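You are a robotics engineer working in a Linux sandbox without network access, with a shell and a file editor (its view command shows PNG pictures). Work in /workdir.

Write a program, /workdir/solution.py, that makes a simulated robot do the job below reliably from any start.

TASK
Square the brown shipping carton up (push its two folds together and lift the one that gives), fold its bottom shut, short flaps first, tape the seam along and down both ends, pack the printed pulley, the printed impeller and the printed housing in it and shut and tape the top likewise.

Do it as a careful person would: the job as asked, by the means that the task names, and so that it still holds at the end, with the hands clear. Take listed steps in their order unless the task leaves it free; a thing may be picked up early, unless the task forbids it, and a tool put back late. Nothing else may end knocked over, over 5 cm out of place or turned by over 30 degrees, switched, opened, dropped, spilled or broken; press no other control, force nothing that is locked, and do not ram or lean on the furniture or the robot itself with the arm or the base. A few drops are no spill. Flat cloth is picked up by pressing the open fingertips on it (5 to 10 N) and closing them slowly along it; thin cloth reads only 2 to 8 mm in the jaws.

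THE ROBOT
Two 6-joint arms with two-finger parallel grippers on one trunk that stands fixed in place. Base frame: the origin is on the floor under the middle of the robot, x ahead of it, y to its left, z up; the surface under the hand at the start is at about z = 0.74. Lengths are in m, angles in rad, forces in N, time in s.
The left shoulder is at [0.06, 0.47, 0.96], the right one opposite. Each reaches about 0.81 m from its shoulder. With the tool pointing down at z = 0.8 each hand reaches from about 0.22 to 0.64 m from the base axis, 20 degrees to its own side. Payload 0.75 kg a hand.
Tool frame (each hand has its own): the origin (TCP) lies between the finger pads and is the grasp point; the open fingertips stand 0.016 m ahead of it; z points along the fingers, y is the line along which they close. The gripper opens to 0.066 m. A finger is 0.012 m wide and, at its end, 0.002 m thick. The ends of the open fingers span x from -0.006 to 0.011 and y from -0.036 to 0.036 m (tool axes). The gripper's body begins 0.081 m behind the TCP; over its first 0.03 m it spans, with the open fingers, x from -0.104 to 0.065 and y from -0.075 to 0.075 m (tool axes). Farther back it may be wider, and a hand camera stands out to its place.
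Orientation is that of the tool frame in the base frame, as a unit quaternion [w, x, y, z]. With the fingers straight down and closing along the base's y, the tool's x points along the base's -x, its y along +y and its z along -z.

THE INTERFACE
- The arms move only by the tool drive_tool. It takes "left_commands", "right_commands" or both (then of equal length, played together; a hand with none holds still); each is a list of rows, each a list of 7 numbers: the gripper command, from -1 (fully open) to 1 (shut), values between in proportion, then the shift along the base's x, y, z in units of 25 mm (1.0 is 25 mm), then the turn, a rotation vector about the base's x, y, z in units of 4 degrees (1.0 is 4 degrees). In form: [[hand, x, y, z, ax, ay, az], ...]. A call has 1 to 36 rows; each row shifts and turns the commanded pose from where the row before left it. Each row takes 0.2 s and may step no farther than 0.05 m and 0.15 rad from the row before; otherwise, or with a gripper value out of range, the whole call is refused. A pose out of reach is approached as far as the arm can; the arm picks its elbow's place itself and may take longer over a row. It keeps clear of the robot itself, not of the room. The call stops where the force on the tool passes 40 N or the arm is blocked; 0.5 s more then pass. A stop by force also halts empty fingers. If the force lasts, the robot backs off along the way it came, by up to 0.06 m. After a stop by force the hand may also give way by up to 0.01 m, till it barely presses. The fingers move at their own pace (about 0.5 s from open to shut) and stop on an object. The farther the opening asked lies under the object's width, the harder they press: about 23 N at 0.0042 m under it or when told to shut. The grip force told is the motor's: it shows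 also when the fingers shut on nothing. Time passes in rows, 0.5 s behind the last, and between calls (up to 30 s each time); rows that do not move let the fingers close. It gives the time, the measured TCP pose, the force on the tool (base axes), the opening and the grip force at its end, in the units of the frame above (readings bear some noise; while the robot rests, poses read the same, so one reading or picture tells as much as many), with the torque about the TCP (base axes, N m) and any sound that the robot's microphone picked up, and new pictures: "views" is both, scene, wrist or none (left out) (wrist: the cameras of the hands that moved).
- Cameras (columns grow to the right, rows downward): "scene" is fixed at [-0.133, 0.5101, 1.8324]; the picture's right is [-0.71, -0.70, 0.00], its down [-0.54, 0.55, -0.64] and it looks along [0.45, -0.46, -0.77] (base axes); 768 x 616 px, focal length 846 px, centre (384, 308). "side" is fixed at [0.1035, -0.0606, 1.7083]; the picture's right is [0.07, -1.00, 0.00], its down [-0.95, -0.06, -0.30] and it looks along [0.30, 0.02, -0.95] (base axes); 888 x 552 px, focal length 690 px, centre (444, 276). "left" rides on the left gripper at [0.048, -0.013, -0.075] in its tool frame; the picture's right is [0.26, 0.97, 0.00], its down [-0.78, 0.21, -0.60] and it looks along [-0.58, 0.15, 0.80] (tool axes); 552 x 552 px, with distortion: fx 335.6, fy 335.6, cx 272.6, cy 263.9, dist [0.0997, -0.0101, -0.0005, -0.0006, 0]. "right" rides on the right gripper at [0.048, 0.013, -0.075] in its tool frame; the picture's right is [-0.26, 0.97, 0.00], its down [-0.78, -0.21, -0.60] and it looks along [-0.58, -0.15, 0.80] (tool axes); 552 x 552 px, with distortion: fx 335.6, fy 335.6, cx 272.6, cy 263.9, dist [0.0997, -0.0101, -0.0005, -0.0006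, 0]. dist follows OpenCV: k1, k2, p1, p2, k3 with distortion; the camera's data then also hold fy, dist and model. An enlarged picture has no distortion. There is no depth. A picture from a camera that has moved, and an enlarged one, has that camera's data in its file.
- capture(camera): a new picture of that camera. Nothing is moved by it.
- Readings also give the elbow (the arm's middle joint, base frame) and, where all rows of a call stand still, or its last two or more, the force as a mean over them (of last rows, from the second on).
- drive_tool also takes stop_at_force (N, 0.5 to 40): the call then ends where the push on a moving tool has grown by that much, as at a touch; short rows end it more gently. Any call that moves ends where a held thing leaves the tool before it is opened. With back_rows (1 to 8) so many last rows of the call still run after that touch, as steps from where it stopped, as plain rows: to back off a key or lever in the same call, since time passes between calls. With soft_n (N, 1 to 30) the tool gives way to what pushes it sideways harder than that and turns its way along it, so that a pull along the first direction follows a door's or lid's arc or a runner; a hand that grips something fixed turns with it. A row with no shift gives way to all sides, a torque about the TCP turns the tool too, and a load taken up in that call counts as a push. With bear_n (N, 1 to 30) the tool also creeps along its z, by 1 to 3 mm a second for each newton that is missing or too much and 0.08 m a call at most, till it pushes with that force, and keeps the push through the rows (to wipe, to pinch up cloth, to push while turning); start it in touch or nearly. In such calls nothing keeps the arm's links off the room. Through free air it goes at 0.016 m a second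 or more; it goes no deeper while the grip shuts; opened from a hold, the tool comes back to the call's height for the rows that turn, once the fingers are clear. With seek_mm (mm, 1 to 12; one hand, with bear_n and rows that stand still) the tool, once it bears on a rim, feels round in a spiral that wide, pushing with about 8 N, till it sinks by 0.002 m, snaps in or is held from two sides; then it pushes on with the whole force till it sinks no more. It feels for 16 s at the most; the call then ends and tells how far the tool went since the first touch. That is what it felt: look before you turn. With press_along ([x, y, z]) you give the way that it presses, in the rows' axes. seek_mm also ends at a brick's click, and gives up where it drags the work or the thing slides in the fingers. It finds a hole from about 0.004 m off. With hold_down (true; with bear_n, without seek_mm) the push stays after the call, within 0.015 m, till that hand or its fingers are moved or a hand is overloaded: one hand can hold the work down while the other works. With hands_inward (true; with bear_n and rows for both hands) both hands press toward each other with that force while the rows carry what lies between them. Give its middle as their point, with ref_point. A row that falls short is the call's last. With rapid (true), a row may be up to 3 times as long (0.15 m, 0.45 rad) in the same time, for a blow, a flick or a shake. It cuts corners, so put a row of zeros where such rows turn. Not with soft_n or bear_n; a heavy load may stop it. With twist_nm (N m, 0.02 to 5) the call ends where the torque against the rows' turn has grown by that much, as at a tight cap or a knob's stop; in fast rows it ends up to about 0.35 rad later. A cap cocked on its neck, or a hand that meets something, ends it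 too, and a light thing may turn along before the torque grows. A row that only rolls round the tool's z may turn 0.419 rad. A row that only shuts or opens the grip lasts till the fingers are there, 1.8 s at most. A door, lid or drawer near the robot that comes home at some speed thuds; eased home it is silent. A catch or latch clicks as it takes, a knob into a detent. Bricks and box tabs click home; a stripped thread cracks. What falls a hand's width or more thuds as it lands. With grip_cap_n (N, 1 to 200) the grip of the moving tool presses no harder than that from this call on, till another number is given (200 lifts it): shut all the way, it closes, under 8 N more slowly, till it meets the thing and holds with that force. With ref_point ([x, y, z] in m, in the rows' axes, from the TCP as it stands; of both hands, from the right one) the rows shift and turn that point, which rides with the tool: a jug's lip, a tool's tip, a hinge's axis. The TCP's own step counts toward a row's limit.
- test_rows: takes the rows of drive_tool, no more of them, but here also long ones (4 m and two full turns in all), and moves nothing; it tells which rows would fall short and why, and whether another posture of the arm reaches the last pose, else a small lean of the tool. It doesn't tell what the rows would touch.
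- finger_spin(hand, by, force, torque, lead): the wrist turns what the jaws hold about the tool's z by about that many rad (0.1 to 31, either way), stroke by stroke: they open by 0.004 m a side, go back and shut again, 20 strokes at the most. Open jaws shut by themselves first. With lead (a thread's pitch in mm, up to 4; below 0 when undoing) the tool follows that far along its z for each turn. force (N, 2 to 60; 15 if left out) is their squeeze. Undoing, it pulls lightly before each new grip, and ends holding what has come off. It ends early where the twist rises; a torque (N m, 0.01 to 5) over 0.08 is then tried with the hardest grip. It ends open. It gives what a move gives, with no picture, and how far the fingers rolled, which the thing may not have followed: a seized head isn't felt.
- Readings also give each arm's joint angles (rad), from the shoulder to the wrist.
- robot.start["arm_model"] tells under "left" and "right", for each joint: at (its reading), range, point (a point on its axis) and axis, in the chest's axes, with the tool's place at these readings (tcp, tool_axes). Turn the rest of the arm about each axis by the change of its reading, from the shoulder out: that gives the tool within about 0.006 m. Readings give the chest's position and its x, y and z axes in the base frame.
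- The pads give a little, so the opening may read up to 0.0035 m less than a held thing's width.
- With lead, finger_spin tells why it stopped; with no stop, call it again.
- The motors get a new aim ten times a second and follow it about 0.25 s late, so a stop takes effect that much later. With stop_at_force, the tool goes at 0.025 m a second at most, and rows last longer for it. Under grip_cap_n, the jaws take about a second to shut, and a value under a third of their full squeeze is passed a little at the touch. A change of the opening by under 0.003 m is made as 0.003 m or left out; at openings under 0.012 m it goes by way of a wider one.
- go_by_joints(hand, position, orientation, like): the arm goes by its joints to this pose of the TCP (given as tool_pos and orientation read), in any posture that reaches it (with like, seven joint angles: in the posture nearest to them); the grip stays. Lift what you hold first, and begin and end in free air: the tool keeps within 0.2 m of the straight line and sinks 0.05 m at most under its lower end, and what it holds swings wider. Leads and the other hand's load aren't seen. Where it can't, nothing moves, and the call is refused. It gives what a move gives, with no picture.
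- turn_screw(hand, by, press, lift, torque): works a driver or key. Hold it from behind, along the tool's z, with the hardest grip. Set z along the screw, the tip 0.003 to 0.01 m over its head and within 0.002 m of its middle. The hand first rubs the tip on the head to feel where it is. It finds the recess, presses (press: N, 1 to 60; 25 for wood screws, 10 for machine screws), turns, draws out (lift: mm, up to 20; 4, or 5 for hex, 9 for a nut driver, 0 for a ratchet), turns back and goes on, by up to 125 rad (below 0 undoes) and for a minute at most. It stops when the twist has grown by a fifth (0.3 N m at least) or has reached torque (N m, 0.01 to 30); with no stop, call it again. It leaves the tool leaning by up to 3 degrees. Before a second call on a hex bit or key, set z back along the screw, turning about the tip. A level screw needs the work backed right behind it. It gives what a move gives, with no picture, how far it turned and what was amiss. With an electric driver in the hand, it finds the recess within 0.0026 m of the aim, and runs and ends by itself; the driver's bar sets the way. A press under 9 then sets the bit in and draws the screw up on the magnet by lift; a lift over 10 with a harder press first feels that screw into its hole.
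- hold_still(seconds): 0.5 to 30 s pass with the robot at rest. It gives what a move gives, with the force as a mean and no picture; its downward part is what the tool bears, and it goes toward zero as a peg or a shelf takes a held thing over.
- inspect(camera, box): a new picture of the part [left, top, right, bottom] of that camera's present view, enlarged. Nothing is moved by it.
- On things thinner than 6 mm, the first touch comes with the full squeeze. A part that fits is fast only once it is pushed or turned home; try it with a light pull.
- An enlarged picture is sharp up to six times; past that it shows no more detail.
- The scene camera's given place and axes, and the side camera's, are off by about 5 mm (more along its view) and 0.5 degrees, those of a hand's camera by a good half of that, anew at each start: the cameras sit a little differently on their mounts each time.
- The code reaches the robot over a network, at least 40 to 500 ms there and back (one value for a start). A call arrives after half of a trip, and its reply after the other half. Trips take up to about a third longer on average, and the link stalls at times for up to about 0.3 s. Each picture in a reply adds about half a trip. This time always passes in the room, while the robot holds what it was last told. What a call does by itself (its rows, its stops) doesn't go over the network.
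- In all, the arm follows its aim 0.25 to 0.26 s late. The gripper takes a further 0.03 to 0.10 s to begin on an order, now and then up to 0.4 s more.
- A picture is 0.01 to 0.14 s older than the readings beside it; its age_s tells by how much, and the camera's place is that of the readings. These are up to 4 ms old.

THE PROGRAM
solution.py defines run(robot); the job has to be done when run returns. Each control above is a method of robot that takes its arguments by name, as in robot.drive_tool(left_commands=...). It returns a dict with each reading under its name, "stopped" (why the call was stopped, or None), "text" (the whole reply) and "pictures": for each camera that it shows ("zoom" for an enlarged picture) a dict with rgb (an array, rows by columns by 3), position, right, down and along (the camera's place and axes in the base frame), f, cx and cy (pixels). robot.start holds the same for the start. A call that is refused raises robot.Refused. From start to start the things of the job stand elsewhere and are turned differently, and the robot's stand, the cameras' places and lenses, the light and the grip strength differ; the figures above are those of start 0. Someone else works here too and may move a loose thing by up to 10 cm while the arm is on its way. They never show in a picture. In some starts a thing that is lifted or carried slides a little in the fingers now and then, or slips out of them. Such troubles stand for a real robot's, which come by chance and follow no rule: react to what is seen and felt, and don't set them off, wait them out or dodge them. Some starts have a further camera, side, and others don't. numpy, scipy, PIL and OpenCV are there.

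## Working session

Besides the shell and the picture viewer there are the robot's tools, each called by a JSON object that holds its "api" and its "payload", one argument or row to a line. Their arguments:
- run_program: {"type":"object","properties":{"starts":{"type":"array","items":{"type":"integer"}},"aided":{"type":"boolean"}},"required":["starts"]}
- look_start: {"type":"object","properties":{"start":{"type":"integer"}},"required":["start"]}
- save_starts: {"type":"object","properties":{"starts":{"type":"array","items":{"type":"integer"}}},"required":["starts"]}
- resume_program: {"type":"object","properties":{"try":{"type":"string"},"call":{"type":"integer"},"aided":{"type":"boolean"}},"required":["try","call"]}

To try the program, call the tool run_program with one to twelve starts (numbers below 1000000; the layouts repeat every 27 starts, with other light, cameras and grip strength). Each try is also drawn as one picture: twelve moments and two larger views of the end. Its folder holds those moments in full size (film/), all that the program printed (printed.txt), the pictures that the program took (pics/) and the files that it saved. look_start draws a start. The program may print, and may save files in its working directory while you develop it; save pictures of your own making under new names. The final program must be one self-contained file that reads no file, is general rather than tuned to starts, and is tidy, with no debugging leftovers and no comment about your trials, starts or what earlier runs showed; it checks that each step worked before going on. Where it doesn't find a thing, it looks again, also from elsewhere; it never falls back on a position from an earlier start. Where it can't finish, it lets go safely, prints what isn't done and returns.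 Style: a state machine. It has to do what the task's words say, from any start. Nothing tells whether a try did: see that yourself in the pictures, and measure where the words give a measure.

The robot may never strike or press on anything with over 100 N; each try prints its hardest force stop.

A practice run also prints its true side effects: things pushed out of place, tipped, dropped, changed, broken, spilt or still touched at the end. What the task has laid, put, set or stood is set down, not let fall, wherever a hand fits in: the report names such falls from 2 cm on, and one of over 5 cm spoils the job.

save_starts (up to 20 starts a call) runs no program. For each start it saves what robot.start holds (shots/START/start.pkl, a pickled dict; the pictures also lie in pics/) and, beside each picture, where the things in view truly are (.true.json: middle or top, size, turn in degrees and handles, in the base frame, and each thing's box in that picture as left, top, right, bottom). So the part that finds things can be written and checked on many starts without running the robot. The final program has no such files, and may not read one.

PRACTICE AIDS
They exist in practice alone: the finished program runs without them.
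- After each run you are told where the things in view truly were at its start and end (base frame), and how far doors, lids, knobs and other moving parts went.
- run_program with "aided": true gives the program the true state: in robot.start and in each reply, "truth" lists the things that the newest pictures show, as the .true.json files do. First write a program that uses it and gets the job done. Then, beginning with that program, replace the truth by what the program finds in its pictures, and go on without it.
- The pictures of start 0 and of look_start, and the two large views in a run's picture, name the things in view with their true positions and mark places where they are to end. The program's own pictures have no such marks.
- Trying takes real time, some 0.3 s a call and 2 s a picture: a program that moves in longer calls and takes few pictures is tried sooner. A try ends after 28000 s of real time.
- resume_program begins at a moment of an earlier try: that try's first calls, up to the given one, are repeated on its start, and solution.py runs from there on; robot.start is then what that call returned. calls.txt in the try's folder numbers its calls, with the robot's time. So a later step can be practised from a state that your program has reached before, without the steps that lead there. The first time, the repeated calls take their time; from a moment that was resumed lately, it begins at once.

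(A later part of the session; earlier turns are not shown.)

```bash
cd /workdir; cat dev/x_test.py; cat dev/j.py; cat dev/x.py
```

```text
FIX=False; MAXT=22; ROLL=0
def STOP(J,name):
    return name!='choose' and J.visits[name,len(J.taped)]>7
_init=Job.__init__
def init(self,robot):
    global RNG,TODO
    seed=int(abs(robot.start['left_tool_pos'][0])*1e4)+int(abs(robot.start['right_tool_pos'][1])*1e4); RNG=np.random.default_rng(seed)
    _init(self,robot); noside=RNG.random()<.6
    if noside: self.fixed=['scene']
    TODO=set(RNG.choice(['lay','square_up','roll0','roll1','turn0','turn1','fold_short0','fold_long1','spread1','pack1'],1,replace=False).tolist())|set(RNG.choice(['drop0','drop1','halt_long0','halt_long1','halt_seam0','halt_seam1','halt_near0','halt_near1','halt_short0','halt_short1','halt_square0','halt_turn0','halt_turn1'],4,replace=False).tolist())
    print('TEST noside',noside,sorted(TODO))
Job.__init__=init
def offset(lo=.04,hi=.09): return heading(RNG.uniform(0,6.28))*RNG.uniform(lo,hi)
def due(key):
    if key in TODO: TODO.discard(key); return True
for _name in 'lay square_up roll turn fold_short fold_long spread pack'.split():
    def _w(self,f=getattr(Job,_name),name=_name):
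        if due(name) or due(name+str(len(self.taped))):
            d=offset(); d[0]=np.clip(d[0],-.03,.03); print('TEST carton belief',d); self.carton=self.carton.but(place=self.carton.pose.p+d)
        return f(self)
    setattr(Job,_name,_w)
def pick(self,hand,name,choices,f=Job.pick):
    k=str(len(self.taped))
    if due('part'+k):
        p,a=self.parts[name]
        for _ in range(20):
            d=offset(); self.parts[name]=(p+d,a)
            if choices(): break
        print('TEST part belief',name,d)
        return f(self,hand,name,choices)
    r=f(self,hand,name,choices)
    if r is not None and due('drop'+k):
        print('TEST drop',name); self.arms.shift({hand:vec(0,-.03*SIDE[hand],.01)}); self.arms.set_grip({hand:OPEN}); self.arms.set_grip({hand:SHUT})
    return r
Job.pick=pick
def confirm(self,f=Job.confirm_carton):
    f(self)
    if self.state=='pack' and self.packed and due('dropin'):
        print('TEST drop in',self.held); self.arms.shift({'left':-EZ*.07}); self.arms.set_grip({'left':opening(self.arms.gap('left')+.008)}); self.arms.set_grip({'left':SHUT})
Job.confirm_carton=confirm

def bend(self,steps,first,last,f=Job.bend):
    key={'fold_long':'halt_long','fold_short':'halt_short'}.get(self.state)
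    if key and due(key+str(len(self.taped))):
        f(self,steps,first,first+(last-first)*RNG.uniform(.3,.9)); raise Trouble('TEST halt')
    f(self,steps,first,last)
Job.bend=bend
def lead(self,points,*a,f=Job.lead_roller,**k):
    r=f(self,points,*a,**k); key={'tape_seam':'halt_seam','tape_near_wall':'halt_near'}.get(self.state)
    if key and abs(points[-1][3])>1 and RNG.random()<.25 and due(key+str(len(self.taped))): raise Trouble('TEST halt at %.3f %.3f'%points[-1][:2])
    return r
Job.lead_roller=lead
def follow(self,paths,*a,f=Arms.follow,**k):
    J=spy.job
    if J.state=='turn' and k.get('twist')==.09 and due('halt_turn%d'%len(J.taped)):
        f(self,{h:p[:7] for h,p in paths.items()},*a,**k); raise Trouble('TEST halt')
    f(self,paths,*a,**k)
    if J.state=='square_up' and self.pose('right').p[2]>.8 and k.get('push') and norm(self.push['right'])>3 and RNG.random()<.6 and due('halt_square0'): raise Trouble('TEST halt')
Arms.follow=follow


# ---- dev harness
deg=math.degrees
import pickle,time,os,base64,zlib,traceback,sys
np.set_printoptions(precision=3,suppress=True,linewidth=190)
ROLL=True; TR={}; LOG=[]; RESUME=None; FIX=True; STOP=None; MAXT=6; DUMP=True; VERB=(); TRACE=(); TRACE_ROWS=4; TRACE_CAM='side'
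TRACE_IF=lambda J: any(norm(p)>.1 for p in J.arms.push.values())
class Proxy:
    def __init__(s,robot,n=0): s._r=robot; s.n=n; s.start=robot.start; s.Refused=robot.Refused; s.job=None
    def __getattr__(s,k):
        f=getattr(s._r,k)
        def g(**a):
            s.n+=1; r=f(**a); J=s.job
            for t in r.get('truth') or (): t['call']=s.n; TR[t['name'].replace('brown shipping ','').replace('printed ','')]=t
            if k!='capture' and J is not None:
                A=J.arms; A.reading=r
                LOG.append(dict(n=s.n,state=J.state,line=[f.lineno for f in traceback.extract_stack() if f.name not in('g','run','play','follow','move','<module>','wrapped')][-3:],aim=dict(A.aim),zero=dict(A.zero),push=dict(A.push),r={x:y for x,y in r.items() if x not in('pictures','truth')}))
                if J.state in VERB: show(J,'   ')
                if J.state in TRACE and k=='drive_tool' and TRACE_IF(J):
                    n=s.n; s.capture(camera=TRACE_CAM); T=truth_carton(s.n,J.true); J.true=T or J.true
                    print('  #%d'%n,*['%s%s m%s P%s'%(h[0],((A.pose(h)@A.contact[h])*1e3).round().astype(int),((A.pose(h)@A.contact[h]-A.goal(h)@A.contact[h])*1e3).round().astype(int),A.push[h].round().astype(int)) for h in HANDS],cs(T),gs(s.n),r.get('heard') or '')
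            return r
        return g
def freeze(o):
    if isinstance(o,Proxy): return {'__cls__':'Proxy'}
    if isinstance(o,Counter): return {'__cls__':'Counter','v':dict(o)}
    if isinstance(o,dict): return {k:freeze(v) for k,v in o.items() if k not in('pictures','truth') and not callable(v)}
    if isinstance(o,(list,tuple)): return type(o)(freeze(v) for v in o)
    if type(o).__name__=='View': return {'__cls__':'View','name':o.name,'png':cv2.imencode('.png',o.rgb)[1],'focal':o.focal,'centre':o.centre,'size':o.size,'pose':freeze(o.pose),'joints':o.joints,'layers':{},'edge':o.edge,'robot':o.robot}
    if type(o).__name__ in globals() and hasattr(o,'__dict__'): return {'__cls__':type(o).__name__,**freeze(o.__dict__)}
    return o
def thaw(o,robot=None):
    if isinstance(o,dict):
        if o.get('__cls__')=='Proxy': return robot
        if o.get('__cls__')=='Counter': return Counter(o['v'])
        if '__cls__' in o:
            c=globals()[o['__cls__']]; x=c.__new__(c); x.__dict__.update({k:thaw(v,robot) for k,v in o.items() if k!='__cls__'})
            if c is View: x.rgb=cv2.imdecode(x.png,1)
            return x
        return {k:thaw(v,robot) for k,v in o.items()}
    if isinstance(o,(list,tuple)): return type(o)(thaw(v,robot) for v in o)
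    return o
def show(J,tag='',hands=HANDS):
    a=J.arms
    print(tag,'#%d'%J.robot.n,*['%s p%s miss%s g%.0f'%(h[0],np.round(a.pose(h).p*1e3).astype(int),np.round(a.miss(h)*1e3).astype(int),a.gap(h)*1e3) for h in hands],a.reading['stopped'] or '',a.reading.get('heard') or '')
def truth_carton(since,old=None,TR=TR):
    C=Carton(TOP,(0,0),0,old.square if old else 90,old.flaps if old else None); C.pose=Pose(np.zeros(3),np.eye(3)); pts={}
    for k,t in TR.items():
        w=k.split()
        if w[0]!='carton' or t['call']<since or 'centre' not in t: continue
        if len(w)==1: pts[0]=t['centre']
        elif w[1] not in WALLS: continue
        elif w[2]=='wall': pts[3*WALLS.index(w[1])]=t['centre']; C.square=180-t['now'] if w[1]=='back' else t['now']
        else: pts[3*WALLS.index(w[1])+(1 if w[2]=='top' else 2)]=t['centre']; C.flaps[w[1],TOP if w[2]=='top' else BOTTOM]=t['now']
    if len(pts)<3: return None
    Q=C.panels(); a=np.array([Q[k].mean(0) for k in pts]); b=np.array([pts[k] for k in pts])
    if np.linalg.svd(a-a.mean(0))[1][1]<.01: return None
    R=Rotation.align_vectors(b-b.mean(0),a-a.mean(0))[0].as_matrix(); C.pose=Pose(b.mean(0)-R@a.mean(0),R)
    D=C.moved(Pose(np.zeros(3),np.eye(3))); D.tilt=deg(D.pose.apart(C.pose)[1]); D.lift=C.pose.p[2]-D.pose.p[2]
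    return D
def cs(C):
    if C is None: return 'None'
    return '%s(%.0f,%.0f) y%.0f sq%.0f'%({1:'TOP',-1:'BOT'}.get(C.rest,C.rest),*(C.pose.p[:2]*1e3),deg(C.yaw),C.square)+('' if C.rest in WALLS else ' f%s'%[round(x) for x in C.upper(WALLS)])+(' TILT%.0f'%C.tilt if getattr(C,'tilt',0)>3 else '')
def gs(n):
    t=TR.get('blue tape gun')
    if not t or t['call']<n or not 45<t['tilt']<135: return ''
    h=np.array(t['handles'][0]); d=t['centre']-h; l=math.atan2(d[0],-d[2])-rad(11.25); u=vec(math.sin(l),0,-math.cos(l)); v=vec(math.cos(l),0,math.sin(l))
    p=(h+.235*u-.0325*v+EY*d[1]*2.5)*1e3
    return 'GUN l%.0f t%d y%d [%.0f %.0f %.0f] g%.1f'%(deg(l),t['tilt'],t['yaw'],p[0],p[1],t['foot_top_z'][0]*1e3,spy.job.arms.gap('right')*1e3)
def cdiff(a,b):
    """Largest distance of a panel corner to the nearest true one."""
    A,B=a.panels().reshape(-1,3),b.panels().reshape(-1,3); return np.linalg.norm(A[:,None]-B,axis=-1).min(1).max()
def dump(J,kind,**d):
    if DUMP: pickle.dump(freeze(dict(state=J.state,views=J.seen,TR=dict(TR),n=J.robot.n,since=J.since,hands={h:J.arms.pose(h) for h in HANDS},**d)),open('%s_%03d.pkl'%(kind,J.robot.n),'wb'))
def tpart(J,name):
    t=TR.get(name); return t and t['call']>=J.since and t
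def spy(name,report):
    f=globals()[name]
    def g(views,*a,**k):
        if spy.depth: return f(views,*a,**k)
        spy.depth+=1; t=time.process_time()
        try: r=f(views,*a,**k)
        finally: spy.depth-=1
        spy.job.seen=views; spy.job.cpu+=time.process_time()-t
        return report(spy.job,r,*a,**k)
    globals()[name]=g
spy.depth=0
def r_carton(kind):
    def rep(J,r,*a,**k):
        C=r[1] if isinstance(r,tuple) else r; T=truth_carton(J.since,J.true); J.true=T or J.true
        d=cdiff(C,T) if C and T else 0; bad=T is not None and (C is None or d>.025)
        if kind!='follow' or bad or d>.012: print('    %s #%d'%(kind,J.robot.n),cs(C),'| true',cs(T),'d%.0f'%(d*1e3),'MISSEEN' if bad else '')
        dump(J,'c'+kind,args=a,result=C,true=T)
        if bad and FIX: return (0,T) if isinstance(r,tuple) else T
        return r
    return rep
def r_part(J,r,name,*a):
    t=tpart(J,name); d=r and t and (r[0].p[:2]-t['centre'][:2])*1e3; y=r and t and name=='housing' and deg(wrap(bearing(r[0].R[:,0])-rad(t['yaw']),math.pi))
    bad=bool(t and (r is None or norm(d)>10 or abs(y)>10 or r[1]!=(name!='housing')))
    if J.state!='choose' or bad: print('    %s #%d'%(name,J.robot.n),r and (r[0].p[:2]*1e3).round(),'err',None if d is None or d is False else np.round(d),y and round(y),t and t['tilt'] or '',('MISSEEN',t['centre']) if bad else '')
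    if J.state!='choose': dump(J,'p'+name,args=a,result=r)
    return r
def r_gun(J,r,*a):
    t=tpart(J,'blue tape gun'); print('    gun #%d'%J.robot.n,r and ((r.p[:2]*1e3).round(),round(deg(bearing(r.R[:,0])),1)),'| true',t and (t['centre'],t['yaw'],t['tilt'])); dump(J,'gun',args=a,result=r)
    return r
def r_hold(J,r,*a):
    print('    hold #%d dip %.1f'%(J.robot.n,deg(math.asin(-r.R[2,2]))),(r.p*1e3).round(1)); dump(J,'hold',args=a,result=r); return r
for _n,_r in dict(find_carton=r_carton('find'),find_flat_carton=r_carton('flat'),follow_carton=r_carton('follow'),fit_carton=r_carton('fit'),find_part=r_part,find_gun=r_gun).items(): spy(_n,_r)
def look_tape(J):
    J.withdraw(); J.pictures(); C=truth_carton(J.since,J.true) or J.carton; A=J.arms; rows=[]
    yaw=wrap(C.yaw,math.pi); S=placed(*C.pose.p[:2],yaw,C.pose.p[2]+.053)
    for side in (1,-1):
        t=S@vec(side*.1135,0,-.035); best=[]
        for h,az,dip,d in itertools.product(HANDS,(-50,-25,0,25,50),(30,45,60),(.18,.24)):
            P=peering(h,t,90+90*side+az,dip,d)
            if A.ease(h,[P])>.05 and clearance(J.heights(),P@HAND_BODY)>.02: best.append((math.cos(rad(az))*math.cos(rad(dip)),h,P))
        if not best: continue
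        _,h,P=max(best,key=lambda b:b[0]); A.swing({h:P},rest=2); v=J.pictures([h],False)[0]; J.withdraw([h])
        y,z=np.meshgrid(np.linspace(-.08,.08,480)*side,np.linspace(.01,-.11,360)); im=v.sample(v.rgb,S@np.stack([0*y+side*.1135,y,z],-1))
        im=np.clip(im*(140/max(im[60:300].mean(),10)),0,255).astype(np.uint8)
        for k in range(0,11): im[30+30*k,:12+12*(k%5==0)]=255
        rows.append(im)
    v=J.pictures(())[-1]; x,y=np.meshgrid(np.linspace(-.13,.13,480),np.linspace(.0975,-.0975,360)); rows.append(v.sample(v.rgb,S@np.stack([x,y,0*x],-1)))
    cv2.imwrite('tape_%d.png'%J.robot.n,np.hstack(rows)[...,::-1])
def gun_true(t):
    h=np.array(t['handles'][0]); d=t['centre']-h; l=math.atan2(d[0],-d[2])-rad(11.25); u=vec(math.sin(l),0,-math.cos(l)); v=vec(math.cos(l),0,math.sin(l))
    u[1]=u[0]*math.tan(rad(t['yaw'])) if abs(u[0])>.05 else d[1]*10
    if l>.5: v[1]=(math.cos(rad(t['tilt']))+u[1]*v[0])/u[0]
    R=axes(np.cross(u,v),x=u); return Pose(h-R@vec(-.093,-.0185,.029),R),l
def roller_true(J,hands=(),p=None):
    r=J.robot; n=r.n+1; r.capture(camera=J.fixed[-1]); J.seen=Job.pictures(J,hands,False); T=truth_carton(n,J.true) or J.true; J.true=T; t=TR.get('blue tape gun')
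    if not t or t['call']<n or T is None: return None
    g,l=gun_true(t); S=placed(*T.pose.p[:2],wrap(T.yaw,math.pi),T.pose.p[2]+.053)
    dump(J,'w',gun=dict(t),true=T,seam=J.seam,hold=J.hold,point=p,gap=J.arms.gap('right'))
    return np.round(S.inverse()@(g@ROLLER)*1e3).astype(int),round(deg(l))
def spy_roller(f=roller_offset,g=find_seam):
    global roller_offset,find_seam
    def roller_offset(v,p): r=f(v,p); print('       roller offset %.1f'%(r*1e3)); return r
    def find_seam(v,s): r=g(v,s); print('       seam shift %.1f yaw %.1f'%((r.p-s.p)[1]*1e3,deg(bearing(r.R[:,0])-bearing(s.R[:,0])))); return r
spy_roller()
class Halt(BaseException): pass
STATES='calibrate survey choose clear lay square_up roll turn fold_short spread pack fold_long hold_shut take_gun tape_far_wall tape_seam tape_near_wall cut return_gun seek fetch_gun lay_gun finish'.split()
def run(robot):
    global print
    import builtins; real=builtins.print; out=open('log.txt','w')
    def print(*a,**k): k['file']=out; real(*a,**k); out.flush()
    robot=Proxy(robot); first='calibrate'; J=Job(robot); J.true=None; J.since=0; J.cpu=0; J.state=None
    if RESUME:
        robot.n,first,old=pickle.loads(zlib.decompress(base64.b64decode(RESUME))); old=thaw(old,robot); J.arms.__dict__.update(old.__dict__.pop('arms').__dict__); J.__dict__.update(old.__dict__); J.visits['trouble']=0; J.__dict__.setdefault('astray',set()); J.edge=J.edge or J.ground.edge
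    robot.job=spy.job=J; J.seen=None
    def play(*a,f=J.arms.play,**k):
        global ROWS
        ROWS=TRACE_ROWS if J.state in TRACE and (k.get('push') or TRACE_IF(J)) else 36
        return f(*a,**k)
    J.arms.play=play
    def pictures(*a,f=J.pictures):
        if J.state!='survey': J.since=robot.n+1
        return f(*a)
    J.pictures=pictures
    marks=[]
    def lead(points,*a,f=J.lead_roller,**k):
        r=f(points,*a,**k); p=points[-1]; on=abs(p[3])+abs(p[4])>2; H=str(J.arms.reading.get('heard'))
        if on:
            t=roller_true(J,p=p) if ROLL and (not marks or len(marks)%3==0) and J.state!='cut' else None
            marks.append(('%.0f'%(p[0 if J.state=='tape_seam' else 2 if J.state=='cut' else 1]*(1 if J.state=='cut' else 1e3))+'(%d,%d,%d)'%(*t[0],) if t else '.')+'r'*('rip' in H)+'S'*('snap' in H))
        elif ROLL>1: t=roller_true(J,HANDS if p[0]>0 and p[1]>0 else ['right'],p); t and marks and marks.append('free(%d,%d,%d)'%(*t[0],))
        if marks and (not on or 'snap' in H): print('      ',J.state,' '.join(marks)); marks.clear()
        return r
    J.lead_roller=lead
    for name in STATES:
        def wrapped(f=getattr(J,name),name=name):
            J.state=name; J.seen=None
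            if name!='calibrate':
                J.visits[name,len(J.taped)]-=1; pickle.dump((robot.n,name,freeze(J)),open('ck_%03d_%s.pkl'%(robot.n,name),'wb')); J.visits[name,len(J.taped)]+=1
            if name!='choose': print('>%s #%d t=%.0f'%(name,robot.n,J.arms.reading['clock']))
            if STOP and STOP(J,name) or J.visits['trouble']>=MAXT: raise Halt()
            return f()
        setattr(J,name,wrapped)
    try: J.run(first)
    except Halt: print('HALT')
    except Exception: traceback.print_exc(file=out); real('CRASH')
    print('END #%d t=%.0f cpu=%.0f mem=%d'%(robot.n,J.arms.reading['clock'],J.cpu,__import__('resource').getrusage(0).ru_maxrss/1e3))
    pickle.dump(LOG,open('log.pkl','wb')); real('END',J.state,'#%d t=%.0f troubles'%(robot.n,J.arms.reading['clock']),J.visits['trouble'])
FIX=False; MAXT=10; ROLL=0
def STOP(J,name):
    return name!='choose' and J.visits[name,len(J.taped)]>6
```

```bash
cd /workdir; sed -n 1,262p src/70_job.py
```

```text
# --------------------------------------------------------------------- job

NO_PUSH = {hand: np.zeros(3) for hand in HANDS}
GAPS = {"pulley": (0.02, 0.058), "impeller": (0.02, 0.058), "housing": (0.028, 0.054), "gun": (0.016, 0.028)}
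SLOTS = {"pulley": (-0.027, -0.036), "housing": (0.027, -0.032), "impeller": (-0.008, 0.036)}  # along and across
FLOOR = TABLE + 2 * CARD
ROLLER, TEETH, ROLLER_RADIUS = vec(0.142, -0.051, 0.028), vec(0.1295, -0.0255, 0.028), 0.012
AT_WALL = LONG / 2 + CARD + ROLLER_RADIUS  # from the carton's middle to the roller on an end wall
NEAR_LEAN = 56
ASIDE, NEAR_ASIDE = 0.003, 0.013  # the gun's weight draws the roller to the right, the more so the more it leans
GUN_WEIGHT, GUN_MIDDLE = 3.5, vec(0.02, -0.005, 0.025)
GRIP_FIRM, GRIP_STIFFNESS = 0.22, 3.7  # beyond this torque the gun turns about the fingers' length, by N m a rad
GUN_ALOFT = Pose(vec(0.4, -0.42, 1.04), axes(-EZ, x=-EY))
MOST_VISITS = 9


def flap_axes(out, angle):
    """Along a flap from its crease, and the normal of its outer face."""
    c, s = math.cos(rad(angle)), math.sin(rad(angle))
    return EZ * c - out * s, out * c + EZ * s


def stations(first, last, step):
    return np.linspace(first, last, max(math.ceil(abs(last - first) / step), 1) + 1)


class Job:
    """The state machine. A state is a method that gives the name of the next state, or None to choose anew."""

    def __init__(self, robot):
        self.robot, self.arms = robot, Arms(robot, self.crowding)
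        self.fixed = [name for name in robot.start["pictures"] if name not in HANDS]
        self.mounts, self.lookout = {}, {hand: [forward(hand, PARK)] for hand in HANDS}
        self.carton = self.expected = self.ground = self.gun = self.home = self.hold = self.seam = None
        self.edge, self.middle, self.shelf, self.aside, self.drift = 0.0, 0.39, 0.36, 0.0, np.zeros(3)
        self.parts, self.held, self.packed, self.astray, self.visits = {}, {}, set(), set(), Counter()

    def run(self, state="calibrate"):
        while state != "done":
            self.visits[state, len(self.taped)] += 1
            if state != "choose" and self.visits[state, len(self.taped)] > MOST_VISITS or self.visits["trouble"] > 25:
                return self.give_up(state)
            try:
                state = getattr(self, state)() or "choose"
            except (Trouble, self.robot.Refused) as trouble:
                print("%s: %s" % (state, trouble))
                self.visits["trouble"] += 1
                self.back_off()
                state = "choose" if self.ground else state

    @property
    def taped(self):
        return self.carton.taped if self.carton else ()

    @property
    def end(self):
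        """The end of the carton that is to be shut next."""
        return TOP if BOTTOM in self.taped else BOTTOM

    def choose(self):
        """Looks at the carton and picks the step that its state calls for."""
        if "gun" in self.held.values():
            return "lay_gun" if self.hold is HANGING else "return_gun"
        if self.astray:
            return "seek"
        if np.greater(self.gun.apart(self.home), (0.035, 0.4)).any():
            return "fetch_gun"
        self.see_carton()
        carton = self.carton
        if TOP in self.taped:
            return "finish"
        if self.in_the_way():
            return "clear"
        if carton.rest in LONG_WALLS and carton.square < 60:
            return "lay" if carton.square < 10 and self.lies_amiss() else "square_up"
        if carton.rest != self.end:
            return "roll"
        if self.stands_amiss():
            return "roll" if min(carton.upper(LONG_WALLS)) > 30 and abs(self.misfit()[0]) < 0.7 else "turn"
        if self.to_pack():
            return "spread" if max(carton.upper(LONG_WALLS)) > -35 else "pack"
        if min(carton.upper(LONG_WALLS)) > SHUT_ANGLE:
            return "hold_shut"
        return "fold_short" if min(carton.upper(SHORT_WALLS)) < LEVEL_ANGLE else "fold_long"

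    def finish(self):
        self.arms.swing({hand: PARK for hand in HANDS})
        print("The carton is packed and taped shut.")
        return "done"

    def give_up(self, state):
        try:
            if "gun" in self.held.values():
                getattr(self, self.choose())()
            for hand in list(self.held):
                self.put_aside(hand)
            self.arms.swing({hand: PARK for hand in HANDS})
        except (Trouble, self.robot.Refused) as trouble:
            print("Letting go: %s" % trouble)
        steps = {"taping the bottom": BOTTOM in self.taped,
                 **{"packing the " + name: name in self.packed for name in PARTS},
                 "taping the top": TOP in self.taped}
        print("Stuck at %s. Not done: %s." % (state, ", ".join(step for step, done in steps.items() if not done)))

    def back_off(self):
        """After trouble: lets go of the carton, notes what is still in the hands and lifts them clear."""
        def attempt(move, *arguments, **options):
            with contextlib.suppress(Trouble, self.robot.Refused):
                move(*arguments, **options)

        arms = self.arms
        attempt(arms.move, {hand: arms.pose(hand) for hand in HANDS}, step=0.015, push=NO_PUSH, grip_cap_n=200)
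        for hand in sorted(HANDS, key=lambda hand: hand not in self.held):
            if not self.holds(hand):
                self.lose(hand)
                attempt(arms.set_grip, {hand: opening(arms.gap(hand) + 0.015)})
            back = arms.pose(hand) - arms.pose(hand).R[:, 2] * 0.03
            attempt(arms.move, {hand: back}, step=0.015, push=NO_PUSH)
            attempt(arms.move, {hand: back + EZ * np.clip(1.0 - back.p[2], 0, 0.15)}, step=0.025, push=NO_PUSH)
            attempt(arms.anchor, hand, arms.aim[hand])

    def lose(self, hand):
        """The hand is empty; what it had is taken to lie under it until it is seen."""
        self.arms.unload(hand)
        name, under = self.held.pop(hand, None), placed(*self.arms.pose(hand).p[:2], 0)
        if name == "gun":
            self.gun = under
        elif name:
            self.parts[name] = under, False
        self.astray |= {name} - {None}

    # ---- looking

    def pictures(self, hands=HANDS, fixed=True):
        names = [*hands, *self.fixed * fixed]
        views = [View(name, self.robot.capture(camera=name)["pictures"][name], self.arms, self.edge) for name in names]
        return [view.correct(self.arms, self.mounts) for view in views]

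    def withdraw(self, hands=HANDS, choice=0):
        """The hands go up to where they look at the middle of the table."""
        self.arms.grip.update({hand: OPEN for hand in hands if hand not in self.held})
        self.arms.swing({hand: self.lookout[hand][choice % len(self.lookout[hand])] for hand in hands})

    def peer(self, hand, target, choice=0, fixed=True):
        """Pictures of a place on the table with the hand's camera over it."""
        target = vec(*target[:2], TABLE)
        poses = [peering(hand, target, azimuth, dip, 0.4) for dip in (69, 55) for azimuth in range(0, 360, 45)]
        poses = [pose for pose in poses if self.arms.ease(hand, [pose]) > 0.1 and pose.p[1] * SIDE[hand] > 0.05]
        if poses:
            poses.sort(key=lambda pose: np.abs(inverse(hand, pose)[3:] - PARK[3:]).sum())
            self.arms.grip[hand] = OPEN
            self.arms.swing({hand: poses[choice % len(poses)]})
        return self.pictures([hand], fixed)

    def sweep(self, hands=HANDS, choice=0):
        """Pictures of the table from above, half by half."""
        views = []
        for hand in hands:
            for y in (0.1, 0.3, 0.5):
                views += self.peer(hand, vec(0.42, y * SIDE[hand]), choice, False)
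            self.withdraw([hand])
        return views + self.pictures(hands)

    def calibrate(self):
        arms, views = self.arms, []
        shift = np.radians([3, -2, 2, 8, -5, 15]) * (self.visits["calibrate", 0] - 1)
        for k in range(len(SURVEY)):
            arms.swing({"left": SURVEY[k - 3] + shift, "right": SURVEY[k] + shift}, rest=1, views="wrist")
            views += [View(hand, arms.reading["pictures"][hand], arms) for hand in HANDS]
        arms.swing({hand: PARK for hand in HANDS})
        for hand in HANDS:
            arms.anchor(hand, PARK)
        views += self.pictures(())
        calibration = Calibration(views)
        if not calibration.run():
            raise Trouble("the cameras' pictures of the table do not agree")
        self.mounts, self.edge = calibration.mounts, table_edge(views)
        cameras = [view.pose.p for view in views[-len(self.fixed):]]
        for hand in HANDS:
            arms.set_errors(hand, calibration.zero[hand], calibration.stand[hand])
            self.lookout[hand] = lookouts(arms, hand, vec(self.middle, 0, 0.82), cameras)
        return "survey"

    def survey(self):
        """Finds all things and the free room, and settles where the work is done."""
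        views = self.pictures(()) + self.sweep(choice=self.visits["survey", 0] - 1)
        self.gun = self.home = find_gun(views)
        self.carton = find_flat_carton(views)
        self.parts = {name: self.gun and self.spot(views, name) for name in PARTS}
        for name, found in {"tape gun": self.gun, "carton": self.carton, **self.parts}.items():
            if found is None:
                raise Trouble("the %s is not seen" % name)
        self.ground = Ground(views, self.edge, self.solids())
        self.middle = float(np.clip(self.ground.depth - 0.19, 0.375, 0.395))
        self.shelf = max(0.34, self.flat_place()[1] + 0.375)

    def see_carton(self):
        """Looks for the carton, and again from elsewhere if it does not show or its flaps are not as they should be."""
        guesses, views = [guess for guess in (self.expected, self.carton) if guess], []
        for choice in range(3):
            self.withdraw(choice=3 * choice)
            views = self.pictures() + views[:len(HANDS)]
            carton = find_carton(views, guesses, choice > 0)
            if carton and (choice or max(abs(carton.flaps[key] - guesses[0].flaps[key]) for key in carton.flaps) < 30):
                break
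        else:
            raise Trouble("the carton is not seen")
        self.carton, self.expected = carton, None
        for name in set(PARTS) - self.packed - set(self.held.values()):
            was = self.parts[name][0]
            if is_gone(views, PARTS[name], was):
                self.parts[name] = self.spot(views, name, around(was.p, 0.13)) or self.parts[name]

    def confirm_carton(self):
        """With the hands about to touch it, makes sure that the carton is still where it was seen."""
        carton = follow_carton(self.pictures(()), self.carton)
        if carton.apart(self.carton) > 0.012:
            self.carton = carton
            raise Trouble("the carton has been moved")

    def seek(self):
        """Looks for what has slipped from the fingers."""
        for name in sorted(self.astray):
            if name == "gun":
                self.seek_gun()
            else:
                self.seek_part(name)
            self.astray.remove(name)

    def solids(self, but=None):
        solids = [] if but == "carton" else list(self.carton.panels())
        solids += [] if but == "gun" else solids_of(GUN, self.gun) + [self.gun @ GUN_FRAME]
        for name in set(PARTS) - self.packed - {but}:
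            solids += solids_of(PARTS[name], self.parts[name][0])
        return solids

    def heights(self, but=None):
        return stamp(self.ground.heights, self.solids(but))

    def crowding(self, hand):
        """A measure of how near a pose brings the hand and its load to things, and to the other hand at its pose."""
        heights = self.heights(self.held.get(hand)) if self.ground else BARE
        heights = stamp(heights, self.expected.panels() if self.expected else [])
        body = HAND_BODY
        if self.held.get(hand) == "gun":
            body = np.concatenate([body, self.hold.inverse() @ GUN_FRAME])

        def measure(pose, other):
            points = pose @ body
            between = cdist(points, other @ HAND_BODY).min() - 0.025
            return max(0.035 - min(clearance(heights, points), points[:, 2].min() - TABLE, between), 0)

        return measure

    def alone(self, hand, goal):
        """One hand swings to its goal while the other gets out of the way."""
        self.arms.swing({hand: goal, OTHER[hand]: PARK})

    # ---- the parts

    def spot(self, views, name, grid=WORKTOP):
        """Finds a part on the table, away from the tape gun and from all that is no part of the job."""
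```

```bash
cd /workdir; for s in 320 322 328; do echo == $s; ls runs/078_start$s | head -5; done; awk '/^>lay #133/,0' runs/078_start320/log.txt | head -40; echo; awk '/^>fold_short #150/,0' runs/078_start322/log.txt | head -40; echo; cat runs/078_start328/log.txt | tail -60
```

```text
== 320
calls.txt
cfind_032.pkl
cfind_075.pkl
cfind_133.pkl
cfind_148.pkl
== 322
calls.txt
cfind_032.pkl
cfind_090.pkl
cfind_103.pkl
cfind_132.pkl
== 328
calls.txt
cfind_036.pkl
cfind_095.pkl
cfind_110.pkl
cfind_141.pkl
>lay #133 t=182
TEST carton belief [-0.013 -0.058  0.   ]
lay: the carton has been moved
    find #148 front(473,-229) y107 sq3 | true None d0 
>lay #148 t=200
    find #161 front(405,-111) y92 sq2 | true None d0 
>square_up #161 t=220
square_up: the carton has been moved
    find #176 None | true None d0 
    find #180 None | true None d0 
    find #184 None | true None d0 
choose: the carton is not seen
    find #197 None | true None d0 
    find #201 None | true None d0 
    find #205 None | true None d0 
choose: the carton is not seen
    find #218 None | true None d0 
    find #222 None | true None d0 
    find #226 None | true None d0 
choose: the carton is not seen
    find #239 None | true None d0 
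    find #243 None | true None d0 
    find #247 None | true None d0 
choose: the carton is not seen
    find #260 None | true None d0 
    find #264 None | true None d0 
    find #268 None | true None d0 
choose: the carton is not seen
    find #281 None | true None d0 
    find #285 None | true None d0 
    find #289 None | true None d0 
choose: the carton is not seen
    find #302 None | true None d0 
    find #306 None | true None d0 
    find #310 None | true None d0 
choose: the carton is not seen
    find #323 None | true None d0 
    find #327 None | true None d0 
    find #331 None | true None d0 
choose: the carton is not seen

>fold_short #150 t=262
fold_short: TEST halt
    find #171 BOT(390,19) y89 sq86 f[0, 20, 0, 20] | true None d0 
    find #175 BOT(390,19) y89 sq86 f[0, 20, 0, 22] | true None d0 
>fold_short #175 t=300
fold_short: the carton has been moved
    find #190 BOT(389,19) y89 sq86 f[0, 20, -1, 22] | true None d0 
>fold_short #190 t=339
fold_short: the carton has been moved
    find #205 BOT(390,19) y89 sq86 f[0, 20, 0, 22] | true None d0 
>fold_short #205 t=359
fold_short: the carton has been moved
    find #220 BOT(390,19) y89 sq86 f[0, 20, 0, 22] | true None d0 
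>fold_short #220 t=380
fold_short: the carton has been moved
    find #235 BOT(389,19) y89 sq86 f[0, 19, 0, 22] | true None d0 
>fold_short #235 t=409
fold_short: the carton has been moved
    find #250 BOT(389,19) y89 sq86 f[0, 20, 0, 22] | true None d0 
>fold_short #250 t=439
fold_short: the carton has been moved
    find #265 BOT(390,18) y89 sq86 f[0, 20, -1, 22] | true None d0 
>fold_short #265 t=459
HALT
END #265 t=459 cpu=79 mem=451

TEST noside False ['halt_near1', 'halt_short1', 'halt_square0', 'halt_turn1', 'pack1']
>calibrate #0 t=0
>survey #11 t=34
    gun #31 (array([ 440., -456.]), 16.1) | true None
    flat #31 front(354,-178) y63 sq2 | true None d0 
    pulley #31 [316. 223.] err None None  
    impeller #31 [637. 126.] err None None  
    housing #31 [319. 147.] err None None  
    find #36 front(353,-178) y62 sq3 | true None d0 
>clear #36 t=84
    pulley #41 [317. 222.] err None None  
    pulley #55 [346. 342.] err None None  
    housing #60 [320. 147.] err None None  
    housing #72 [387. 422.] err None None  
    impeller #77 [634. 127.] err None None  
    impeller #90 [262. 363.] err None None  
    find #95 front(353,-178) y62 sq3 | true None d0 
>lay #95 t=150
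    find #110 front(395,-61) y91 sq3 | true None d0 
>square_up #110 t=172
square_up: TEST halt
    find #141 front(390,-39) y92 sq10 | true None d0 
>square_up #141 t=212
square_up: stopped in row 6 (left hand): the arm was blocked (hand on something outside); the commanded pose is now the measured one
    find #176 front(470,17) y84 sq12 | true None d0 
>square_up #176 t=260
square_up: the right fold did not come up
    find #205 front(468,2) y84 sq14 | true None d0 
>square_up #205 t=296
    find #233 front(466,-14) y86 sq15 | true None d0 
>square_up #233 t=337
square_up: the right fold did not come up
    find #262 front(466,-33) y87 sq16 | true None d0 
>square_up #262 t=374
square_up: the right fold did not come up
    find #291 front(465,-39) y88 sq16 | true None d0 
>square_up #291 t=411
square_up: the right fold did not come up
    find #320 front(465,-58) y89 sq17 | true None d0 
>square_up #320 t=447
HALT
END #320 t=447 cpu=24 mem=503
```

```bash
cd /workdir; cat src/50_sight.py
```

```text
# ------------------------------------------------------------------- sight


def prism(corners, low, high):
    return np.array([[u, v, z] for z in (low, high) for u, v in corners])


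def cylinder(u, v, radius, low, high):
    return prism([(u, v) + radius * heading(rad(angle))[:2] for angle in range(0, 360, 18)], low, high)


# A shape gives, for each colour, convex solids in the thing's own axes, with the origin on its underside.
PARTS = {"pulley": {"red": [cylinder(0, 0, 0.026, 0, 0.02), cylinder(0, 0, 0.01, 0, 0.03)]},
         "impeller": {"navy": [cylinder(0, 0, 0.0265, 0, 0.024)]},
         "housing": {"yellow": [block((-0.03, 0.03), (-0.02, 0.02), (0, 0.034)),
                                block((-0.038, 0.038), (-0.022, 0.022), (0, 0.003))]}}
ON_EDGE = Pose(vec(0, 0.013, 0.026), turn(EX * math.pi / 2))
TAPE_RUN = prism([(0.081, 0.0376), (0.1318, -0.0574), (0.138, -0.063)], 0.004, 0.053)
HANDLE = block((-0.153, -0.033), (-0.0285, -0.0085), (0.014, 0.044))
HUB = vec(0.0355, 0.009, 0)
TAPE_ROLL = cylinder(*HUB[:2], 0.054, 0.004, 0.053)
SIDE_PLATE = prism([(-0.044, 0.02), (0.068, 0.021), (0.152, -0.047), (0.148, -0.058), (-0.044, -0.036)], 0, 0)
GUN = {"orange": [TAPE_ROLL, TAPE_RUN], "blue": [cylinder(*HUB[:2], 0.037, 0.05, 0.054), HANDLE]}
GUN_BACK = {"orange": [TAPE_ROLL], "blue": [HANDLE], "grey": [SIDE_PLATE]}
UPSIDE_DOWN = Pose(vec(0, 0, 0.058), turn(EX * math.pi))
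GUN_FRAME = block((-0.045, 0.155), (-0.063, 0.0), (0, 0.055))
WORKTOP = Map(0.005, (0.14, 0.72), (-0.8, 0.66))


def solids_of(shape, pose):
    return [pose @ solid for solids in shape.values() for solid in solids]


def climb(score, values, steps, halvings=4):
    """Seeks the highest score near the given values, one value at a time and in ever smaller steps."""
    values = np.array(values, float)
    best = score(values)
    for k in range(halvings + 1):
        before = -math.inf
        while best > before:
            before = best
            for step in np.concatenate([np.diag(steps), -np.diag(steps)]) / 2 ** k:
                while (trial := score(values + step)) > best + 1e-6:
                    values, best = values + step, trial
    return best, values


def cover(views, shape, pose):
    """The evidence under a shape's outlines."""
    total = 0.0
    for view in views:
        for colour, solids in shape.items():
            window, mask = view.outline([pose @ solid for solid in solids])
            total += float((view.evidence(colour)[window] * mask).sum())
    return total


def likeness(views, shape, pose):
    """From 0 to 1: how well the better half of the views shows the shape's colours inside its outlines and not around
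    them. What the robot hides does not count."""
    marks = []
    for view in views:
        inside = around = area = 0.0
        for colour, solids in shape.items():
            halo = 1 + int(0.012 * view.focal[0] / norm(pose.p - view.pose.p))
            window, mask = view.outline([pose @ solid for solid in solids], halo)
            clear = view.clear()[window]
            seen = view.mask(colour)[window] * clear
            inside += (seen * mask).sum()
            around += (seen * (cv2.dilate(mask, box_kernel(2 * halo + 1)) - mask)).sum()
            area += (clear * mask).sum()
        if area > 150:
            marks.append(((inside - around) / (area + 60), area))
    marks, areas = np.transpose(sorted(marks)[-max(2, math.ceil(len(marks) / 2)):] or [(0, 1)])
    return float(np.average(marks, weights=areas))


def spots(views, colour, z, radius, count, grid=WORKTOP, free=1.0):
    """The places where the views, laid over each other at that height, show most of a colour."""
    points = grid.at(z)
    votes = sum(view.sample(view.evidence(colour), points) for view in views) * free - (1 - free) * len(views)
    votes = cv2.GaussianBlur(votes, (0, 0), 0.5 * radius / grid.cell)
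    found = []
    for _ in range(count):
        found.append(grid.xy[np.unravel_index(votes.argmax(), votes.shape)])
        votes[np.linalg.norm(grid.xy - found[-1], axis=-1) < 2.5 * radius] = -1e3
    return found


def around(place, reach):
    return Map(0.005, (place[0] - reach, place[0] + reach), (place[1] - reach, place[1] + reach))


def fit_shape(views, shape, places, yaws, z=TABLE):
    """The best pose of a shape that lies at one of the places, and its likeness."""
    fits = []
    for place in places:
        def score(values):
            return cover(views, shape, placed(*values, z))

        start = max((climb(score, [*place[:2], yaw], [0.008, 0.008, 0], 0) for yaw in yaws), key=lambda fit: fit[0])
        pose = placed(*climb(score, start[1], [0.004, 0.004, 0.16 if len(yaws) > 1 else 0], 3)[1], z)
        fits.append((pose, likeness(views, shape, pose)))
    return max(fits, key=lambda fit: fit[1])


def find_part(views, name, heights, grid=WORKTOP, z=TABLE):
    """A part's pose, with its y along the line on which to grip it, and whether any line will do; or None.

    It is not sought where something else stands on the map of heights.
    """
    shape, yaws = PARTS[name], np.radians([0, 30, 60, 90, 120, 150])
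    (colour, solids), = shape.items()
    free = cv2.erode((heights <= TABLE).astype(np.float32), box_kernel(3))
    places = spots(views, colour, z + 0.018, 0.025, 6 if grid is WORKTOP else 2, grid, free[WORKTOP.index(grid.xy)])
    pose, mark = fit_shape(views, shape, places, yaws if name == "housing" else [0], z)
    if name != "housing" and mark < 0.75:
        edge, edge_mark = fit_shape(views, {colour: [ON_EDGE @ solid for solid in solids]}, places, yaws, z)
        if edge_mark > max(mark + 0.1, 0.5) and free[WORKTOP.index(edge.p)]:
            return edge, False
    return (pose, name != "housing") if mark > 0.33 and free[WORKTOP.index(pose.p)] else None


def is_gone(views, shape, pose):
    """Whether a view shows bare table where the shape should be."""
    for view in views:
        window, mask = view.outline(solids_of(shape, pose))
        if ((view.mask("table") * view.clear())[window] * mask).sum() > 0.5 * mask.sum() + 30:
            return True
    return False


def find_gun(views, grid=WORKTOP):
    """The pose of the tape gun as it lies on the table, whichever side is up; or None."""
    places, fits = spots(views, "blue", TABLE + 0.053, 0.026, 5, grid), [(0, None)]
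    for side, shape in ((STILL, GUN), (UPSIDE_DOWN, GUN_BACK)):
        side -= level(side @ HUB)
        shape = {colour: [side @ solid for solid in solids] for colour, solids in shape.items()}
        pose, mark = fit_shape(views, shape, places, np.radians(np.arange(0, 360, 15)))
        if min(mark, likeness(views, {"blue": shape["blue"]}, pose)) > 0.35:
            fits.append((cover(views, shape, pose), pose @ side))
        if mark > 0.6 and fits[-1][1]:
            break
    return max(fits, key=lambda fit: fit[0])[1]


def handle_is_at(views, gun):
    """Whether close views show the gun's handle within a finger's width of its place."""
    pose, mark = fit_shape(views, {"blue": [Pose(np.zeros(3), gun.R) @ HANDLE]}, [gun.p], [0])
    return mark > 0.2 and norm((pose.p - gun.p) @ gun.R * (0.55, 1, 0)) < 0.014


EDGE_STEPS = (np.arange(10) + 0.5) / 10


def carton_score(views, carton, edges=True):
    """How well the carton's outline covers brown, and how well its edges lie on edges of the pictures."""
    quads = carton.panels()
    total = cover(views, {"brown": quads}, STILL)
    if not edges:
        return total
    lines, weights = carton.edges()
    first, last = lines[:, 0], lines[:, 1]
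    points = first[:, None] + (last - first)[:, None] * EDGE_STEPS[:, None]
    origin, u, v = quads[:, 0], quads[:, 1] - quads[:, 0], quads[:, 3] - quads[:, 0]
    dual = np.linalg.inv(np.stack([u, v, np.cross(u, v)], -1))
    local = np.einsum("qij,esqj->esqi", dual, points[:, :, None] - origin)
    for view in views:
        eye = np.einsum("qij,qj->qi", dual, view.pose.p - origin)
        share = local[..., 2] / (local[..., 2] - eye[:, 2] + 1e-12)
        hit = local[..., :2] + share[..., None] * (eye[:, :2] - local[..., :2])
        hidden = ((share > 0.004) & (share < 1) & (np.abs(hit - 0.5) < 0.49).all(-1)).any(-1)
        dx, dy = (view.pixel(last) - view.pixel(first)).T[..., None]
        length = np.hypot(dx, dy) + 1e-6
        xx, xy, yy = np.moveaxis(view.sample(view.slopes(), points), -1, 0)
        across = np.sqrt(np.maximum(xx * dy * dy - 2 * xy * dx * dy + yy * dx * dx, 0)) / length
        marks = (np.tanh(across / 0.04) - 0.3) * (~hidden & (xx > 0)) * np.minimum(length, 500)
        total += 0.8 * float(weights @ marks.sum(-1))
    return total


def fit_carton(views, carton, walls=WALLS, squares=True, edges=True):
    """Fits the carton's place, its square and the upper flaps of these walls, starting from the one given."""
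    keys = [(wall, carton.rest) for wall in walls if carton.rest not in WALLS + carton.taped]
    keys = [key for key in keys if key[0] in LONG_WALLS or min(carton.upper(LONG_WALLS)) < 30]

    def build(values):
        return carton.but(place=values[:2], yaw=values[2], square=float(np.clip(values[3], 2, 135)),
                          flaps=dict(zip(keys, np.clip(values[4:], -70, 100))))

    def rough(values):
        return carton_score(views, build(values), False)

    def fine(values):
        return carton_score(views, build(values)) - 15 * np.minimum(np.abs(values - start)[4:], 40).sum()

    start = values = vec(*carton.pose.p[:2], carton.yaw, carton.square, *(carton.flaps[key] for key in keys))
    steps = vec(0.004, 0.004, 0.04, 4 * squares, *[4] * len(keys))
    best, values = climb(rough, values, steps * (np.arange(len(steps)) < 4) * 4, 2)
    for _ in range((1 + bool(keys)) * edges):
        for i in range(4, len(values)):
            trials = [np.where(np.arange(len(values)) == i, angle, values) for angle in range(-66, 100, 3)]
            values = max(trials + [values], key=fine)
        best, values = climb(fine, values, steps, 3)
    return best, build(values)


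def carton_likeness(views, carton):
    return likeness(views, {"brown": list(carton.panels() - carton.pose.p)}, Pose(carton.pose.p, np.eye(3)))


def best_carton(views, guesses, keep, walls=WALLS, squares=True):
    """The guesses are fitted by their outlines, and the best of them by their edges too."""
    rough = sorted((fit_carton(views, guess, (), squares, False) for guess in guesses), key=lambda fit: -fit[0])
    kept = []
    for _, carton in rough:
        if len(kept) < keep and all(carton.rest != other.rest or carton.apart(other) > 0.01 for other in kept):
            kept.append(carton)
    return max((fit_carton(views, carton, walls, squares) for carton in kept), key=lambda fit: fit[0])


def find_flat_carton(views):
    guesses = [Carton("front", place, rad(yaw), 2) for place in spots(views, "brown", TABLE + 0.01, 0.12, 2)
               for yaw in (30, 90, 150)]
    carton = best_carton(views, guesses, 1, squares=False)[1]
    fits = [fit_carton(views, carton.but(yaw=carton.yaw + flip), squares=False) for flip in (0, math.pi)]
    carton = max(fits, key=lambda fit: fit[0])[1]
    return carton if carton_likeness(views, carton) > 0.6 else None


def find_carton(views, guesses, anyhow):
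    """The carton, if it is much like one of the guesses (the likeliest first); with anyhow, also if it is not."""
    place, = spots(views, "brown", guesses[0].pose.p[2], 0.1, 1, around(guesses[0].pose.p, 0.25))
    folded = all(guess.rest not in WALLS and min(guess.upper(SHORT_WALLS)) >= LEVEL_ANGLE for guess in guesses)
    walls = LONG_WALLS if folded else WALLS
    fits = [best_carton(views, [guess, guess.but(place=place)], 1, walls) for guess in guesses]
    score, carton = max(fits, key=lambda fit: fit[0] * (1.02 if fit is fits[0] else 1))
    if anyhow or carton.square > 20 and carton.apart(guesses[0]) > 0.04:
        turns = [Pose(np.zeros(3), turn(EZ * rad(yaw)) @ turn(axis * math.pi / 2)) for yaw in (0, 45, 90, 135)
                 for axis in (0 * EX, EX, -EX, EY, -EY, 2 * EX)]
        others = [guesses[0].moved(motion).but(place=place) for motion in turns]
        other_score, other = best_carton(views, others + [others[0].but(square=20)], 5)
        carton = other if other_score > 1.03 * score else carton
    return carton if carton_likeness(views, carton) > (0.6 if anyhow else 0.78) else None


def follow_carton(views, carton):
    """The carton's present place, its shape being known."""
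    place, = spots(views, "brown", carton.pose.p[2], 0.1, 1, around(carton.pose.p, 0.15))
    return best_carton(views, [carton, carton.but(place=place)], 2, (), False)[1]


def gun_hold(dip, u=-0.052, w=0.024):
    """The hand's pose in the gun's axes."""
    return Pose(vec(u, -0.0185, w), axes(slanted(EX, dip), y=-EY))


SEATED = gun_hold(42, -0.052, 0.022)  # the end of the handle rests against the hand
HANGING = Pose(vec(-0.12, -0.0185, 0.029), axes(EX, y=EY))  # the gun hangs by the end of its handle
HANG = 0.275  # from there to its nose


def find_seam(view, seam):
    """The seam's axes, moved onto the dark gap between the flaps if that shows."""
    along, across = np.meshgrid(np.linspace(-0.02, 0.08, 26), np.linspace(-0.016, 0.016, 65))
    light, fits = np.log(view.rgb.sum(-1).astype(np.float32) + 30), [(0.15, seam)]
    for yaw in np.radians(np.linspace(-3, 3, 25)):
        turned = seam @ placed(0, 0, yaw, 0)
        profile = view.sample(light, turned @ np.stack([along, across, 0 * along], -1)).mean(1)
        dark = np.convolve(np.minimum(profile[:-16], profile[16:]) - profile[8:-8], (0.3, 0.4, 0.3), "same")
        fits.append((dark.max(), turned + turned.R @ EY * across[8 + dark.argmax(), 0]))
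    return max(fits, key=lambda fit: fit[0])[1]


def roller_offset(view, roller):
    """How far along its y the tape on the gun's roller shows beside this pose; 0 if it does not show."""
    across, up = np.meshgrid(np.linspace(-0.08, 0.08, 161), np.linspace(0, 0.012, 7))
    seen = view.sample(view.mask("tape"), roller @ np.stack([0 * up - 0.008, across, up], -1)).mean(0)
    marks = np.convolve(seen, [-1] * 8 + [0] * 4 + [1] * 43 + [0] * 4 + [-1] * 8, "same")
    return float(across[0, marks > marks.max() - 1].mean()) if marks.max() > 32 else 0.0
```

```bash
cd /workdir; cat dev/lib.py; ls runs/078_start320 | head -60; ls runs/078_start320/pics | head -70 | tr '\n' ' '
```

```text
import pickle,sys,glob,json,os
for f in sorted(glob.glob('/workdir/src/*.py')): exec(open(f).read())
from PIL import Image
np.set_printoptions(precision=3,suppress=True,linewidth=190)
exec(open('/workdir/dev/j.py').read().split("for _n,_r in")[0])
def load(f): return thaw(pickle.load(open(f,'rb')))
def loadck(f): n,name,J=pickle.load(open(f,'rb')); return thaw(J)
def rundir(r):
    return sorted(glob.glob('/workdir/runs/%s*'%r))[-1]
def crop(v,at,r,size,lines=(),img=None):
    c=v.pixel(at); R=r*v.focal[0]/norm(at-v.pose.p); k=size/2/R; M=np.array([[k,0,size/2-k*c[0]],[0,k,size/2-k*c[1]]])
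    im=cv2.warpAffine(v.rgb if img is None else img,M,(size,size))
    for ls,col in lines:
        for q in ls:
            px=v.pixel(q)
            if px.min()>-5000: cv2.polylines(im,[((px*k+M[:,2])*8).round().astype(np.int32)],True,col,1,cv2.LINE_AA,3)
    return im
def whole(v,size,lines=()):
    k=size/max(v.size); im=np.zeros((size,size,3),np.uint8); a=cv2.resize(v.rgb,None,fx=k,fy=k,interpolation=cv2.INTER_AREA); im[:a.shape[0],:a.shape[1]]=a[:size,:size]
    for ls,col in lines:
        for q in ls:
            px=v.pixel(q)
            if px.min()>-5000: cv2.polylines(im,[(px*k*8).round().astype(np.int32)],True,col,1,cv2.LINE_AA,3)
    return im
def sheet(rows,out='/tmp/o.png'):
    w=max(len(r) for r in rows); Image.fromarray(np.vstack([np.hstack(r+[np.zeros_like(r[0])]*(w-len(r))) for r in rows])).save(out)
def rings(solids): return [s[k:k+20] for s in solids if len(s)==40 for k in(0,20)]+[s[list(i)] for s in solids if len(s)==8 for i in((0,2,6,4),(1,3,7,5))]
MAG,CYAN=(255,0,255),(0,255,255)
def picview(run,n,ck=None):
    """the View taken by call n of a run"""
    d=rundir(run); J=loadck([f for f in sorted(glob.glob(d+'/ck_*.pkl')) if int(os.path.basename(f)[3:6])<=n][-1]); A=J.arms
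    A.reading=[l for l in pickle.load(open(d+'/log.pkl','rb')) if l['n']<n][-1]['r']
    caps=[int(l.split()[0]) for l in open(d+'/calls.txt') if 'capture' in l]; f=sorted(glob.glob(d+'/pics/*[ted].json'))[caps.index(n)-len(caps)]; p=json.load(open(f)); p['rgb']=np.array(Image.open(glob.glob(f[:-5]+'.[pj][np]g')[0]).convert('RGB'))
    return View(f[:-5].split('_')[-1],p,A,J.edge).correct(A,J.mounts)
calls.txt
cfind_032.pkl
cfind_075.pkl
cfind_133.pkl
cfind_148.pkl
cfind_161.pkl
cfind_176.pkl
cfind_180.pkl
cfind_184.pkl
cfind_197.pkl
cfind_201.pkl
cfind_205.pkl
cfind_218.pkl
cfind_222.pkl
cfind_226.pkl
cfind_239.pkl
cfind_243.pkl
cfind_247.pkl
cfind_260.pkl
cfind_264.pkl
cfind_268.pkl
cfind_281.pkl
cfind_285.pkl
cfind_289.pkl
cfind_302.pkl
cfind_306.pkl
cfind_310.pkl
cfind_323.pkl
cfind_327.pkl
cfind_331.pkl
cfind_344.pkl
cfind_348.pkl
cfind_352.pkl
cfind_365.pkl
cfind_369.pkl
cfind_373.pkl
cfind_386.pkl
cfind_390.pkl
cfind_394.pkl
cfind_407.pkl
cfind_411.pkl
cfind_415.pkl
cfind_428.pkl
cfind_432.pkl
cfind_436.pkl
cfind_449.pkl
cfind_453.pkl
cfind_457.pkl
cfind_470.pkl
cfind_474.pkl
cfind_478.pkl
cfind_491.pkl
cfind_495.pkl
cfind_499.pkl
cfind_512.pkl
cfind_516.pkl
cfind_520.pkl
cfind_533.pkl
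cfind_537.pkl
cfind_541.pkl
000_left.json 000_left.png 000_right.json 000_right.png 000_scene.json 000_scene.png 000_side.json 000_side.png 001_left.json 001_left.png 001_right.json 001_right.png 002_left.json 002_left.png 002_right.json 002_right.png 004_left.json 004_left.png 004_right.json 004_right.png 005_left.json 005_left.png 005_right.json 005_right.png 007_left.json 007_left.png 007_right.json 007_right.png 008_left.json 008_left.png 008_right.json 008_right.png 014_scene.json 014_scene.png 015_scene.json 015_scene.png 017_left.json 017_left.png 019_left.json 019_left.png 022_left.json 022_left.png 026_right.json 026_right.png 028_right.json 028_right.png 030_right.json 030_right.png 033_left.json 033_left.png 034_right.json 034_right.png 035_scene.json 035_scene.png 038_left.json 038_left.png 039_right.json 039_right.png 040_scene.json 040_scene.png 043_left.json 043_left.png 044_scene.json 044_scene.png 068_left.json 068_left.png 070_left.json 070_left.png 073_left.json 073_left.png 
```

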